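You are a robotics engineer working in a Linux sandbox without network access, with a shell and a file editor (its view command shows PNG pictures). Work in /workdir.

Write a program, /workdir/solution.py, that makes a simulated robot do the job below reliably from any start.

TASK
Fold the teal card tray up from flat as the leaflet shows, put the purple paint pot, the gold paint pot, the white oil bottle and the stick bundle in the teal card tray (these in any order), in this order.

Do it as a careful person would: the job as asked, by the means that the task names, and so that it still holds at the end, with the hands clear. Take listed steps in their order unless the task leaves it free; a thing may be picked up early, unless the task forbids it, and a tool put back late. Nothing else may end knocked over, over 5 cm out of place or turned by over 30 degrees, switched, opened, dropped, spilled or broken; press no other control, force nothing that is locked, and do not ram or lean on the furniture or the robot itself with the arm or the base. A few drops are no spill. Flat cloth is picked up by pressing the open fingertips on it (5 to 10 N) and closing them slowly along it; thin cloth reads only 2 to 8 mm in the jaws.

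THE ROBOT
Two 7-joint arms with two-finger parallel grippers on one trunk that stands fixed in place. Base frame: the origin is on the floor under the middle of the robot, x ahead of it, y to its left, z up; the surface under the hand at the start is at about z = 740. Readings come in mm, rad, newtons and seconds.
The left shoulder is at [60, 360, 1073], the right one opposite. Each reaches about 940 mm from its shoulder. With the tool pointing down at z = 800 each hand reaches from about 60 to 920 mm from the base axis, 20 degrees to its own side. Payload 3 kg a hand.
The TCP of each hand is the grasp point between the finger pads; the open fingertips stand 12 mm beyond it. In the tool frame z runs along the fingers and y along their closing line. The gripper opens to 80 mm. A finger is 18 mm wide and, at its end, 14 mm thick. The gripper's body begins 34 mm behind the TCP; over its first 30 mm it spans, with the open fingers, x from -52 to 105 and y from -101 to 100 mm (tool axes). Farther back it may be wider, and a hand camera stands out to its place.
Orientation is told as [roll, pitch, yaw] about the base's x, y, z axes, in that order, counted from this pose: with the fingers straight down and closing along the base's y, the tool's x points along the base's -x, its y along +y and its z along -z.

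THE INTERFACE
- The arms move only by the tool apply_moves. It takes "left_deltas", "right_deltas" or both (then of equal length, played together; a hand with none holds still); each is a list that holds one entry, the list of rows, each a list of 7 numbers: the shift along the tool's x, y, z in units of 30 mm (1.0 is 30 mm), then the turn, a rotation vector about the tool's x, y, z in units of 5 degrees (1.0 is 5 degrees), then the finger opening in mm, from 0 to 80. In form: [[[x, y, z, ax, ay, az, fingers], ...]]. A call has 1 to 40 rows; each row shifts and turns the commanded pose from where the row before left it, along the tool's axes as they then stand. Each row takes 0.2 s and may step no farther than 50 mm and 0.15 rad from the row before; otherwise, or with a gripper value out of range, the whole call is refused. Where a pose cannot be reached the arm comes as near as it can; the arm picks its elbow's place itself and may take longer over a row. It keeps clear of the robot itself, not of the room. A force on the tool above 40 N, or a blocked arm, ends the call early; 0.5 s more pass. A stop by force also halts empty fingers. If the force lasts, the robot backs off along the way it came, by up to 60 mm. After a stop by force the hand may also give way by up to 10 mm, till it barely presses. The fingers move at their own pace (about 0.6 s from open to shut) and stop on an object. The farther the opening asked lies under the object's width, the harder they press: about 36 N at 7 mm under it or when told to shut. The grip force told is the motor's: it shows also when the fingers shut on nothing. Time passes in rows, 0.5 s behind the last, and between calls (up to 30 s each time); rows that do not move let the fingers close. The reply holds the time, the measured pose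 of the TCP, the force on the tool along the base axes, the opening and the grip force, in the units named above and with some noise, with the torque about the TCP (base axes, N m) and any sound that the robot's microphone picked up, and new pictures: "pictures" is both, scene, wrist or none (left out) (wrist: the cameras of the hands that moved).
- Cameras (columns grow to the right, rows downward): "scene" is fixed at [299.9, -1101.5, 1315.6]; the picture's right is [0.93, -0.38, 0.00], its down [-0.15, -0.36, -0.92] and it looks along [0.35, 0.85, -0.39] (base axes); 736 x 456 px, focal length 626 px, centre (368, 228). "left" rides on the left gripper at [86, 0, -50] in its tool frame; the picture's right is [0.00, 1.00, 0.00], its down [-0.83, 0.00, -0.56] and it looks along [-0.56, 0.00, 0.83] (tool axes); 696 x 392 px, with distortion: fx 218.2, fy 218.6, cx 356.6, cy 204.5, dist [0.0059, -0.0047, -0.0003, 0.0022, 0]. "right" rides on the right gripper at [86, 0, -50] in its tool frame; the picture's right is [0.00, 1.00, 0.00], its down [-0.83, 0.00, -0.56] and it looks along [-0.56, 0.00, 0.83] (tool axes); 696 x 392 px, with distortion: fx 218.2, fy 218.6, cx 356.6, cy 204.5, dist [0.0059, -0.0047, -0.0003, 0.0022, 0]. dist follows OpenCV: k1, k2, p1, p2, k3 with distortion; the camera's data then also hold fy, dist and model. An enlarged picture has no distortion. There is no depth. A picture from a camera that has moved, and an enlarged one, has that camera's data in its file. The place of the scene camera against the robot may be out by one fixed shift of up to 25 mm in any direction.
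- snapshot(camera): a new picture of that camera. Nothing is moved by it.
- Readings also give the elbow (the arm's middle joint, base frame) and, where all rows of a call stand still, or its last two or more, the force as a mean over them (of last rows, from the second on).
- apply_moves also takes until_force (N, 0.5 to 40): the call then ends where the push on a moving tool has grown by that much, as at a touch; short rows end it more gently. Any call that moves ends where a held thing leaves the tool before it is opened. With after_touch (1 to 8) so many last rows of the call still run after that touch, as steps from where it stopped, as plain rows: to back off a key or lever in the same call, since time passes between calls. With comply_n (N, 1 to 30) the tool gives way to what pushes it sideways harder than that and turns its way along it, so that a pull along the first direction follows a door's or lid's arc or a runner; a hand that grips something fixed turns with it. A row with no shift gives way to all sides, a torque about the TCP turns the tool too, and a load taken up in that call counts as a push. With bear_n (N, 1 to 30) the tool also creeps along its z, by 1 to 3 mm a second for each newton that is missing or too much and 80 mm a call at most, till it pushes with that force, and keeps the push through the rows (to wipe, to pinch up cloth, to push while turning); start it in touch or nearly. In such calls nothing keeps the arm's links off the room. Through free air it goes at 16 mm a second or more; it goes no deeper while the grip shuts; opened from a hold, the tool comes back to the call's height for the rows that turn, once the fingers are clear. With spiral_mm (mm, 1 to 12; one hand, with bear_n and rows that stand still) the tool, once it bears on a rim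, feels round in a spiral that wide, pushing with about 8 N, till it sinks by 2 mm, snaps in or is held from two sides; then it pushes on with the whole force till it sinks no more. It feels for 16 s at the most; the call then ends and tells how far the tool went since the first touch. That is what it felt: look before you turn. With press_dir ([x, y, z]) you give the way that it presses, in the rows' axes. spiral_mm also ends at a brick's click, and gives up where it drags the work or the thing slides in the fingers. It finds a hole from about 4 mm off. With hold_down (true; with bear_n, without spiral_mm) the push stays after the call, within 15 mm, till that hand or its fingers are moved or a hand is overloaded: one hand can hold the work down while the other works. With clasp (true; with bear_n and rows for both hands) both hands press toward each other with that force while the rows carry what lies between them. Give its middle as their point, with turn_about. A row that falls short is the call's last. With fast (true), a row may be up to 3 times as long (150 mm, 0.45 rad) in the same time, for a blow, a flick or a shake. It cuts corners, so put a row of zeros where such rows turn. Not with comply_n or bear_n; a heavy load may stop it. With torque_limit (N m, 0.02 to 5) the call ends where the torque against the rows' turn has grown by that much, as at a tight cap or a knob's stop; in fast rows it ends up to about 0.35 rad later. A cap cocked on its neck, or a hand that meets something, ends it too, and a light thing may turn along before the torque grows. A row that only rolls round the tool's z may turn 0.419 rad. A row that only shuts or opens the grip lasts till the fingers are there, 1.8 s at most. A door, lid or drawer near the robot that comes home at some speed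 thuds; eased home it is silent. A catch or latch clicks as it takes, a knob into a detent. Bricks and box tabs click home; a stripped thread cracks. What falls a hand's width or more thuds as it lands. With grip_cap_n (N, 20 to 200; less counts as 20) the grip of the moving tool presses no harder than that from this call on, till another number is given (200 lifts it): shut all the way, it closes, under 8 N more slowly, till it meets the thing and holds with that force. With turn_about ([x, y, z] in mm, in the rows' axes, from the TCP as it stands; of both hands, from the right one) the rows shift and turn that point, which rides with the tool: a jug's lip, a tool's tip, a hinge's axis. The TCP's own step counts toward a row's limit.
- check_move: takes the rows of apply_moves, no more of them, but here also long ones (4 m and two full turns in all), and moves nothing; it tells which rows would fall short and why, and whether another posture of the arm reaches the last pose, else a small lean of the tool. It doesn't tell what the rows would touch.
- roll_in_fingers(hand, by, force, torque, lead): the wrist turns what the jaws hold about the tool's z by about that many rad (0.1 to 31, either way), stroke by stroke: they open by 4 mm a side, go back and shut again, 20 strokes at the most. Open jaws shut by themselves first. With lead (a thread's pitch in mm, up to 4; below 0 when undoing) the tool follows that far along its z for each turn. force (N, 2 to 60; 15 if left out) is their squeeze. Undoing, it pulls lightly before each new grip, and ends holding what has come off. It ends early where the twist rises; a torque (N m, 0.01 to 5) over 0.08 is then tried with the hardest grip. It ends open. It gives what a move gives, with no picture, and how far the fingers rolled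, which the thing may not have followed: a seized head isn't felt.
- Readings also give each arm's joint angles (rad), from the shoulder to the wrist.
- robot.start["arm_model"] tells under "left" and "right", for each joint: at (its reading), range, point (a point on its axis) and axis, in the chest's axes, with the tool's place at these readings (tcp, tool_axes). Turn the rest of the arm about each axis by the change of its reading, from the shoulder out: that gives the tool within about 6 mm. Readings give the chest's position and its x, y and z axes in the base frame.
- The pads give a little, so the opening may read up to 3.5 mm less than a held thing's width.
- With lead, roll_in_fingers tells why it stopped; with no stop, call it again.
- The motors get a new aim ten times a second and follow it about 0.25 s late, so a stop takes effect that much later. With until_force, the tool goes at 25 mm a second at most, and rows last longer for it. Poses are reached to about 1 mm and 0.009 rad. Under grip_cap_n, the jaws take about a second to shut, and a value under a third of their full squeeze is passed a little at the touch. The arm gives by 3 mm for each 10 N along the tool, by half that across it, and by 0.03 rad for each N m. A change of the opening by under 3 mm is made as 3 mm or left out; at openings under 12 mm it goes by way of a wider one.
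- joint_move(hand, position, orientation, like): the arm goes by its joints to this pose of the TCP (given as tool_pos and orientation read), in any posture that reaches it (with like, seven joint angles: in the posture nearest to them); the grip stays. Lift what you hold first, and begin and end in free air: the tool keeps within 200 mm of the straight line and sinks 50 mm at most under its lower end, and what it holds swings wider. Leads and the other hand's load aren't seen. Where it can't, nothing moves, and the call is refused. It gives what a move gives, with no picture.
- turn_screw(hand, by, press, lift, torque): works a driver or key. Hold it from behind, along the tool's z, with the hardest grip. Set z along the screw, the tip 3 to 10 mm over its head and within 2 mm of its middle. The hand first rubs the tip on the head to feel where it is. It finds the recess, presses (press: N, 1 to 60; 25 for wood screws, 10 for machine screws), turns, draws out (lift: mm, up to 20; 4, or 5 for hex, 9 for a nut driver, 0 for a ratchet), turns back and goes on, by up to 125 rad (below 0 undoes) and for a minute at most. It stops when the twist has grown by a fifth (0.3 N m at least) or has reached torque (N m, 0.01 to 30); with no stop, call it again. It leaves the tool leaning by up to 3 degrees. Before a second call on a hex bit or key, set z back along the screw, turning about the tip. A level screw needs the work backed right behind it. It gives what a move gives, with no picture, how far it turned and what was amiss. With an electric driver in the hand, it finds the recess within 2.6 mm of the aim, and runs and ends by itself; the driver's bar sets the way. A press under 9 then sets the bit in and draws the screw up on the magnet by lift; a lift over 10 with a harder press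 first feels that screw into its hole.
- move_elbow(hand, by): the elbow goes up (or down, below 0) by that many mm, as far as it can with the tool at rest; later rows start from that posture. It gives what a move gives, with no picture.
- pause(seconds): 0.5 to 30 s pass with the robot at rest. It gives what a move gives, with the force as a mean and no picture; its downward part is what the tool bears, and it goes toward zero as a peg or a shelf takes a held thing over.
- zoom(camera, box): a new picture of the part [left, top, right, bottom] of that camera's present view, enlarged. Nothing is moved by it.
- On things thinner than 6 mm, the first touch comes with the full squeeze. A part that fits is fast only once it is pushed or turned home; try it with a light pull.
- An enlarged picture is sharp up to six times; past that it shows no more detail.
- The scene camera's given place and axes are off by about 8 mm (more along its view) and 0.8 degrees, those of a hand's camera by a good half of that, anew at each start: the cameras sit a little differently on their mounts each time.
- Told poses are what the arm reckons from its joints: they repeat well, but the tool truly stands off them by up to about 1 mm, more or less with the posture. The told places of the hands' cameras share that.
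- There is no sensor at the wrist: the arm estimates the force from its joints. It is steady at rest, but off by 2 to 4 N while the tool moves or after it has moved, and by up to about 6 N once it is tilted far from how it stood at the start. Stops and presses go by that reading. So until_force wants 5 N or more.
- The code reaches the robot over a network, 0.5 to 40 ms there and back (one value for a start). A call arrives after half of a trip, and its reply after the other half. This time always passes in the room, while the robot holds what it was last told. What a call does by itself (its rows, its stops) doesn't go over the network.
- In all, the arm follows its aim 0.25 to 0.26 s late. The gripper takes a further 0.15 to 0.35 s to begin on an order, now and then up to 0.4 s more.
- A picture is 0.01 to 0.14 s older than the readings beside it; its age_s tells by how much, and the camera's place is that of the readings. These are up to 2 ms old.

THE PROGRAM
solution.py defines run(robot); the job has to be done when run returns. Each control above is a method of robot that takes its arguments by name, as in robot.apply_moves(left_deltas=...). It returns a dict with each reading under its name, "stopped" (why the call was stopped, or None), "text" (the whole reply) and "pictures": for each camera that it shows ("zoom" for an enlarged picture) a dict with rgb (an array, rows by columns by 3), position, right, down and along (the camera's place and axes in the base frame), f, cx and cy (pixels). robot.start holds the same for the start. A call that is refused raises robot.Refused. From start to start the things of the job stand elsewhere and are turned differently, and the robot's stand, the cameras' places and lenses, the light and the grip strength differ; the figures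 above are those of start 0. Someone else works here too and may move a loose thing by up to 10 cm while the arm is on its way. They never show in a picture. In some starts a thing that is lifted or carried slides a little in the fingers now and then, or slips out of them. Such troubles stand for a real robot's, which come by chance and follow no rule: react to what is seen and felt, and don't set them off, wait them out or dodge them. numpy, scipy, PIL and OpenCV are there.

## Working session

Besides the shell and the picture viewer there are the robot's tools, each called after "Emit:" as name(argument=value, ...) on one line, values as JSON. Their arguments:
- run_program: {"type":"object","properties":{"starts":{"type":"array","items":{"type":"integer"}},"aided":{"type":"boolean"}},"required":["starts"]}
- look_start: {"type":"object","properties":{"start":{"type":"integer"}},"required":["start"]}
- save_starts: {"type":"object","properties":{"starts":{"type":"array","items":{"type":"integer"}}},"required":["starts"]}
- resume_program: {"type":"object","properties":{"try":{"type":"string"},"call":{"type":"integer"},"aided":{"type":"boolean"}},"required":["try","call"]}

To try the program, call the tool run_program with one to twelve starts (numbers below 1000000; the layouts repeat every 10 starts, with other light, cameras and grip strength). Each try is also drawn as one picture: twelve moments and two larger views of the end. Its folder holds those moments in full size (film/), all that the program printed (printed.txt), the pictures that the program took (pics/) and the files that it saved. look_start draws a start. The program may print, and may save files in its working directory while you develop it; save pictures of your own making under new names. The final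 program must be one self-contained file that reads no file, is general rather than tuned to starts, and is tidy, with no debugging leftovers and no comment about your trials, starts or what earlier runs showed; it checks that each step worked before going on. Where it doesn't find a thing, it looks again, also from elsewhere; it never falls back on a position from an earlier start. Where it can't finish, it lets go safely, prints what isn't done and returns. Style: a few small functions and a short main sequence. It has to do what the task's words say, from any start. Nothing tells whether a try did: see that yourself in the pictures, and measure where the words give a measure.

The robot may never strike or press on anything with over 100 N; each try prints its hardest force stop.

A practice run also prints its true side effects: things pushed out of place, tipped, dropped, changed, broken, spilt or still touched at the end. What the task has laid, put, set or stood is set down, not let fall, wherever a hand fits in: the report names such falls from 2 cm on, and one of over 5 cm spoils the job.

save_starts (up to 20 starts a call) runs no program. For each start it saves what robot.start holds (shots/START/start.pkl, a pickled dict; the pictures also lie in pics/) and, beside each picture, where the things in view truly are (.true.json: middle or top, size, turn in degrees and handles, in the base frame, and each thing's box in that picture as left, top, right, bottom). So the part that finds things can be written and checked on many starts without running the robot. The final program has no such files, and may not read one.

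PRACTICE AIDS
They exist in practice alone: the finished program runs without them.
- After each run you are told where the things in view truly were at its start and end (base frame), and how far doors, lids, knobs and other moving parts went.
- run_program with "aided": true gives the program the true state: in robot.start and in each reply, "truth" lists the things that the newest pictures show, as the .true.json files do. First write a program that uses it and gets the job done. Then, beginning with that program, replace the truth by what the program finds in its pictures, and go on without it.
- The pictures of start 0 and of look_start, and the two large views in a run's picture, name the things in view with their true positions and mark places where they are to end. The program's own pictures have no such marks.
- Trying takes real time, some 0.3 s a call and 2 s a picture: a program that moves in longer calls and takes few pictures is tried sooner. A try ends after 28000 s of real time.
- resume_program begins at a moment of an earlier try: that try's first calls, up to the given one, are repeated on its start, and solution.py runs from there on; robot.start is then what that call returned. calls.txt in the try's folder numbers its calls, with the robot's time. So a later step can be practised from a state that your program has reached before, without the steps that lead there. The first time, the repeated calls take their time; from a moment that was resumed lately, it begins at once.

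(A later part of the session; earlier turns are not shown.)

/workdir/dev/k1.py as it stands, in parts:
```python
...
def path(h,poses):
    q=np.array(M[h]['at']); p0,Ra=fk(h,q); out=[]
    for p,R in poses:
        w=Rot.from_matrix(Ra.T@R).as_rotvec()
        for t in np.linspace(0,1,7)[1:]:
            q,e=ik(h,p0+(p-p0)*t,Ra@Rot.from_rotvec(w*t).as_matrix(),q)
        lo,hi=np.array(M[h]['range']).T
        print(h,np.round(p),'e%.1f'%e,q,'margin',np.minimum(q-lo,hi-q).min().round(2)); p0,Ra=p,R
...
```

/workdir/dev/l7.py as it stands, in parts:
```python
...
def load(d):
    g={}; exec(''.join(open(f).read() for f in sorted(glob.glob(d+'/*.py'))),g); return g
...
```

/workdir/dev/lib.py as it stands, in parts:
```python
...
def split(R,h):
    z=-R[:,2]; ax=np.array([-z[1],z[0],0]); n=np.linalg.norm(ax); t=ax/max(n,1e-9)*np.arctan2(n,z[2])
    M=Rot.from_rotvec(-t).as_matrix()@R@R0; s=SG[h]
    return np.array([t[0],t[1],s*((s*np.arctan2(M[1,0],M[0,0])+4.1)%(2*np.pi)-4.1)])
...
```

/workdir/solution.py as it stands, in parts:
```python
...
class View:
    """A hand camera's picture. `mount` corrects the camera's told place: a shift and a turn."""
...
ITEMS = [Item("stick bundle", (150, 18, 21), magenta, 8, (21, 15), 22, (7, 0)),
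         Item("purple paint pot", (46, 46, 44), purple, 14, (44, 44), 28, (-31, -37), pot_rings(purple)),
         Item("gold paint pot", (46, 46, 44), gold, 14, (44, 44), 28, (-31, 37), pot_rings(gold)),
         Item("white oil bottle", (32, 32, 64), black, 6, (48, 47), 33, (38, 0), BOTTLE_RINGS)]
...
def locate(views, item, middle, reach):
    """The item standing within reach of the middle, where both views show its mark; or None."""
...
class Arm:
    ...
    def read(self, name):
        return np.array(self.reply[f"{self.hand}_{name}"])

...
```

```bash
cd /workdir/runs; cmp ../solution.py ../dev/solution_054.py && cmp ../solution.py 056_start799029/solution.py && echo "final file = tested file"; grep -c 'truth\|pickle\|open(' ../solution.py; grep -H . 054_*/printed.txt 056_*/printed.txt | cut -c1-150; python3 - <<'E'
import glob,json,os,sys
from PIL import Image, ImageDraw
import numpy as np
exec(open('/workdir/solution.py').read())
def V(f):
    j=json.load(open(f)); j={k:np.array(v) if isinstance(v,list) else v for k,v in j.items()}; j['rgb']=np.array(Image.open(f[:-4]+'png').convert('RGB'))
    return View(j,np.zeros(6))
for d,it in (('056_start700130',ITEMS[2]),('056_start722352',ITEMS[1])):
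    fs=sorted(glob.glob(d+'/pics/*_left.json'),key=lambda f:int(os.path.basename(f).split('_')[0]))
    P=[np.array(json.load(open(f))['position']) for f in fs]
    for i in range(1,len(fs)):
        if abs(np.linalg.norm(P[i]-P[i-1])-82.5)<2 and P[i][1]>150:
            s=locate([V(fs[i-1]),V(fs[i])],it,[750,280],[210,290])
            if s: print(d[-6:],it.name,os.path.basename(fs[i]),np.int32(s.foot))
ds=sorted(glob.glob('056_*')); W=Image.new('RGB',(1400,560))
for k,d in enumerate(ds):
    last=sorted(glob.glob(d+'/film/[0-9]*'))[-1]
    im=Image.open(last).convert('RGB'); w,h=im.size
    im=im.crop((int(w*.15),int(h*.15),int(w*.68),int(h*.98))).resize((280,280)); ImageDraw.Draw(im).text((4,4),d[9:],fill='yellow')
    W.paste(im,(k%5*280,k//5*280))
W.save('/tmp/ends2.png')
E
```

```text
final file = tested file
0
054_start41270/printed.txt:gold paint pot: it is not in the fingers
054_start51234/printed.txt:purple paint pot: it is not in the fingers
056_start700130/printed.txt:gold paint pot: it is not in the fingers
056_start722352/printed.txt:purple paint pot: the left hand stopped: stopped in row 7 (left hand): the held thing left the tool; the commanded pose is
700130 gold paint pot 327_left.json [785 333 749]
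700130 gold paint pot 367_left.json [785 333 749]
700130 gold paint pot 406_left.json [785 333 749]
700130 gold paint pot 411_left.json [786 333 749]
700130 gold paint pot 439_left.json [722 355 749]
700130 gold paint pot 444_left.json [723 355 749]
722352 purple paint pot 331_left.json [808 333 749]
722352 purple paint pot 370_left.json [808 332 749]
722352 purple paint pot 376_left.json [808 332 749]
722352 purple paint pot 404_left.json [796 346 749]
722352 purple paint pot 409_left.json [796 346 749]
```

View /tmp/ends2.png

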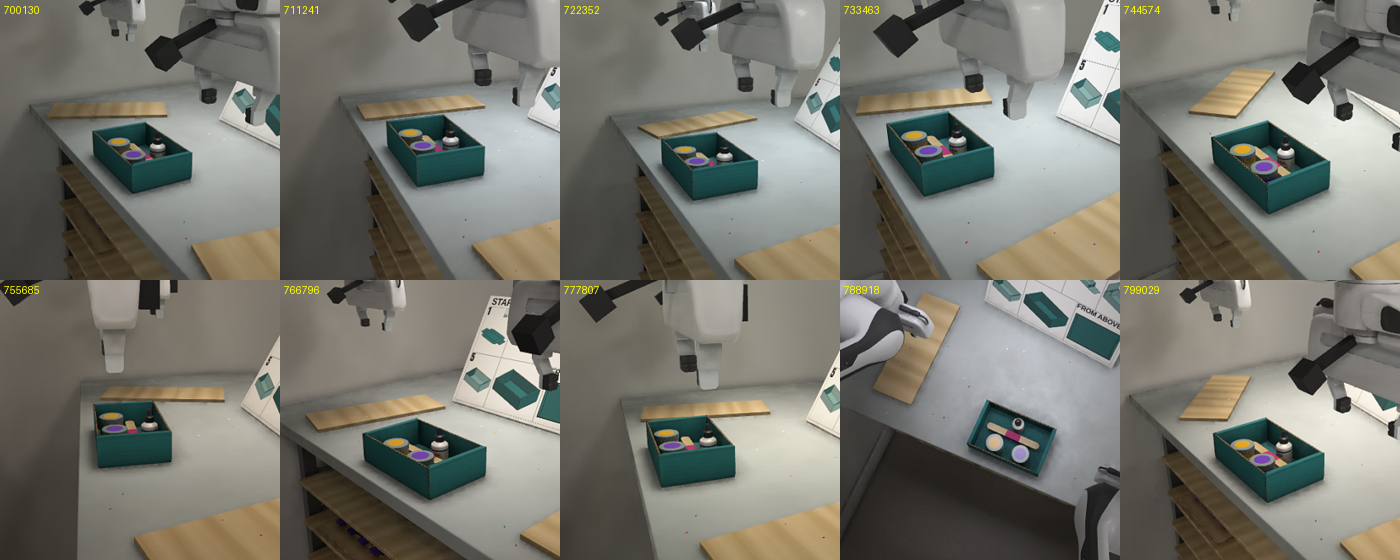

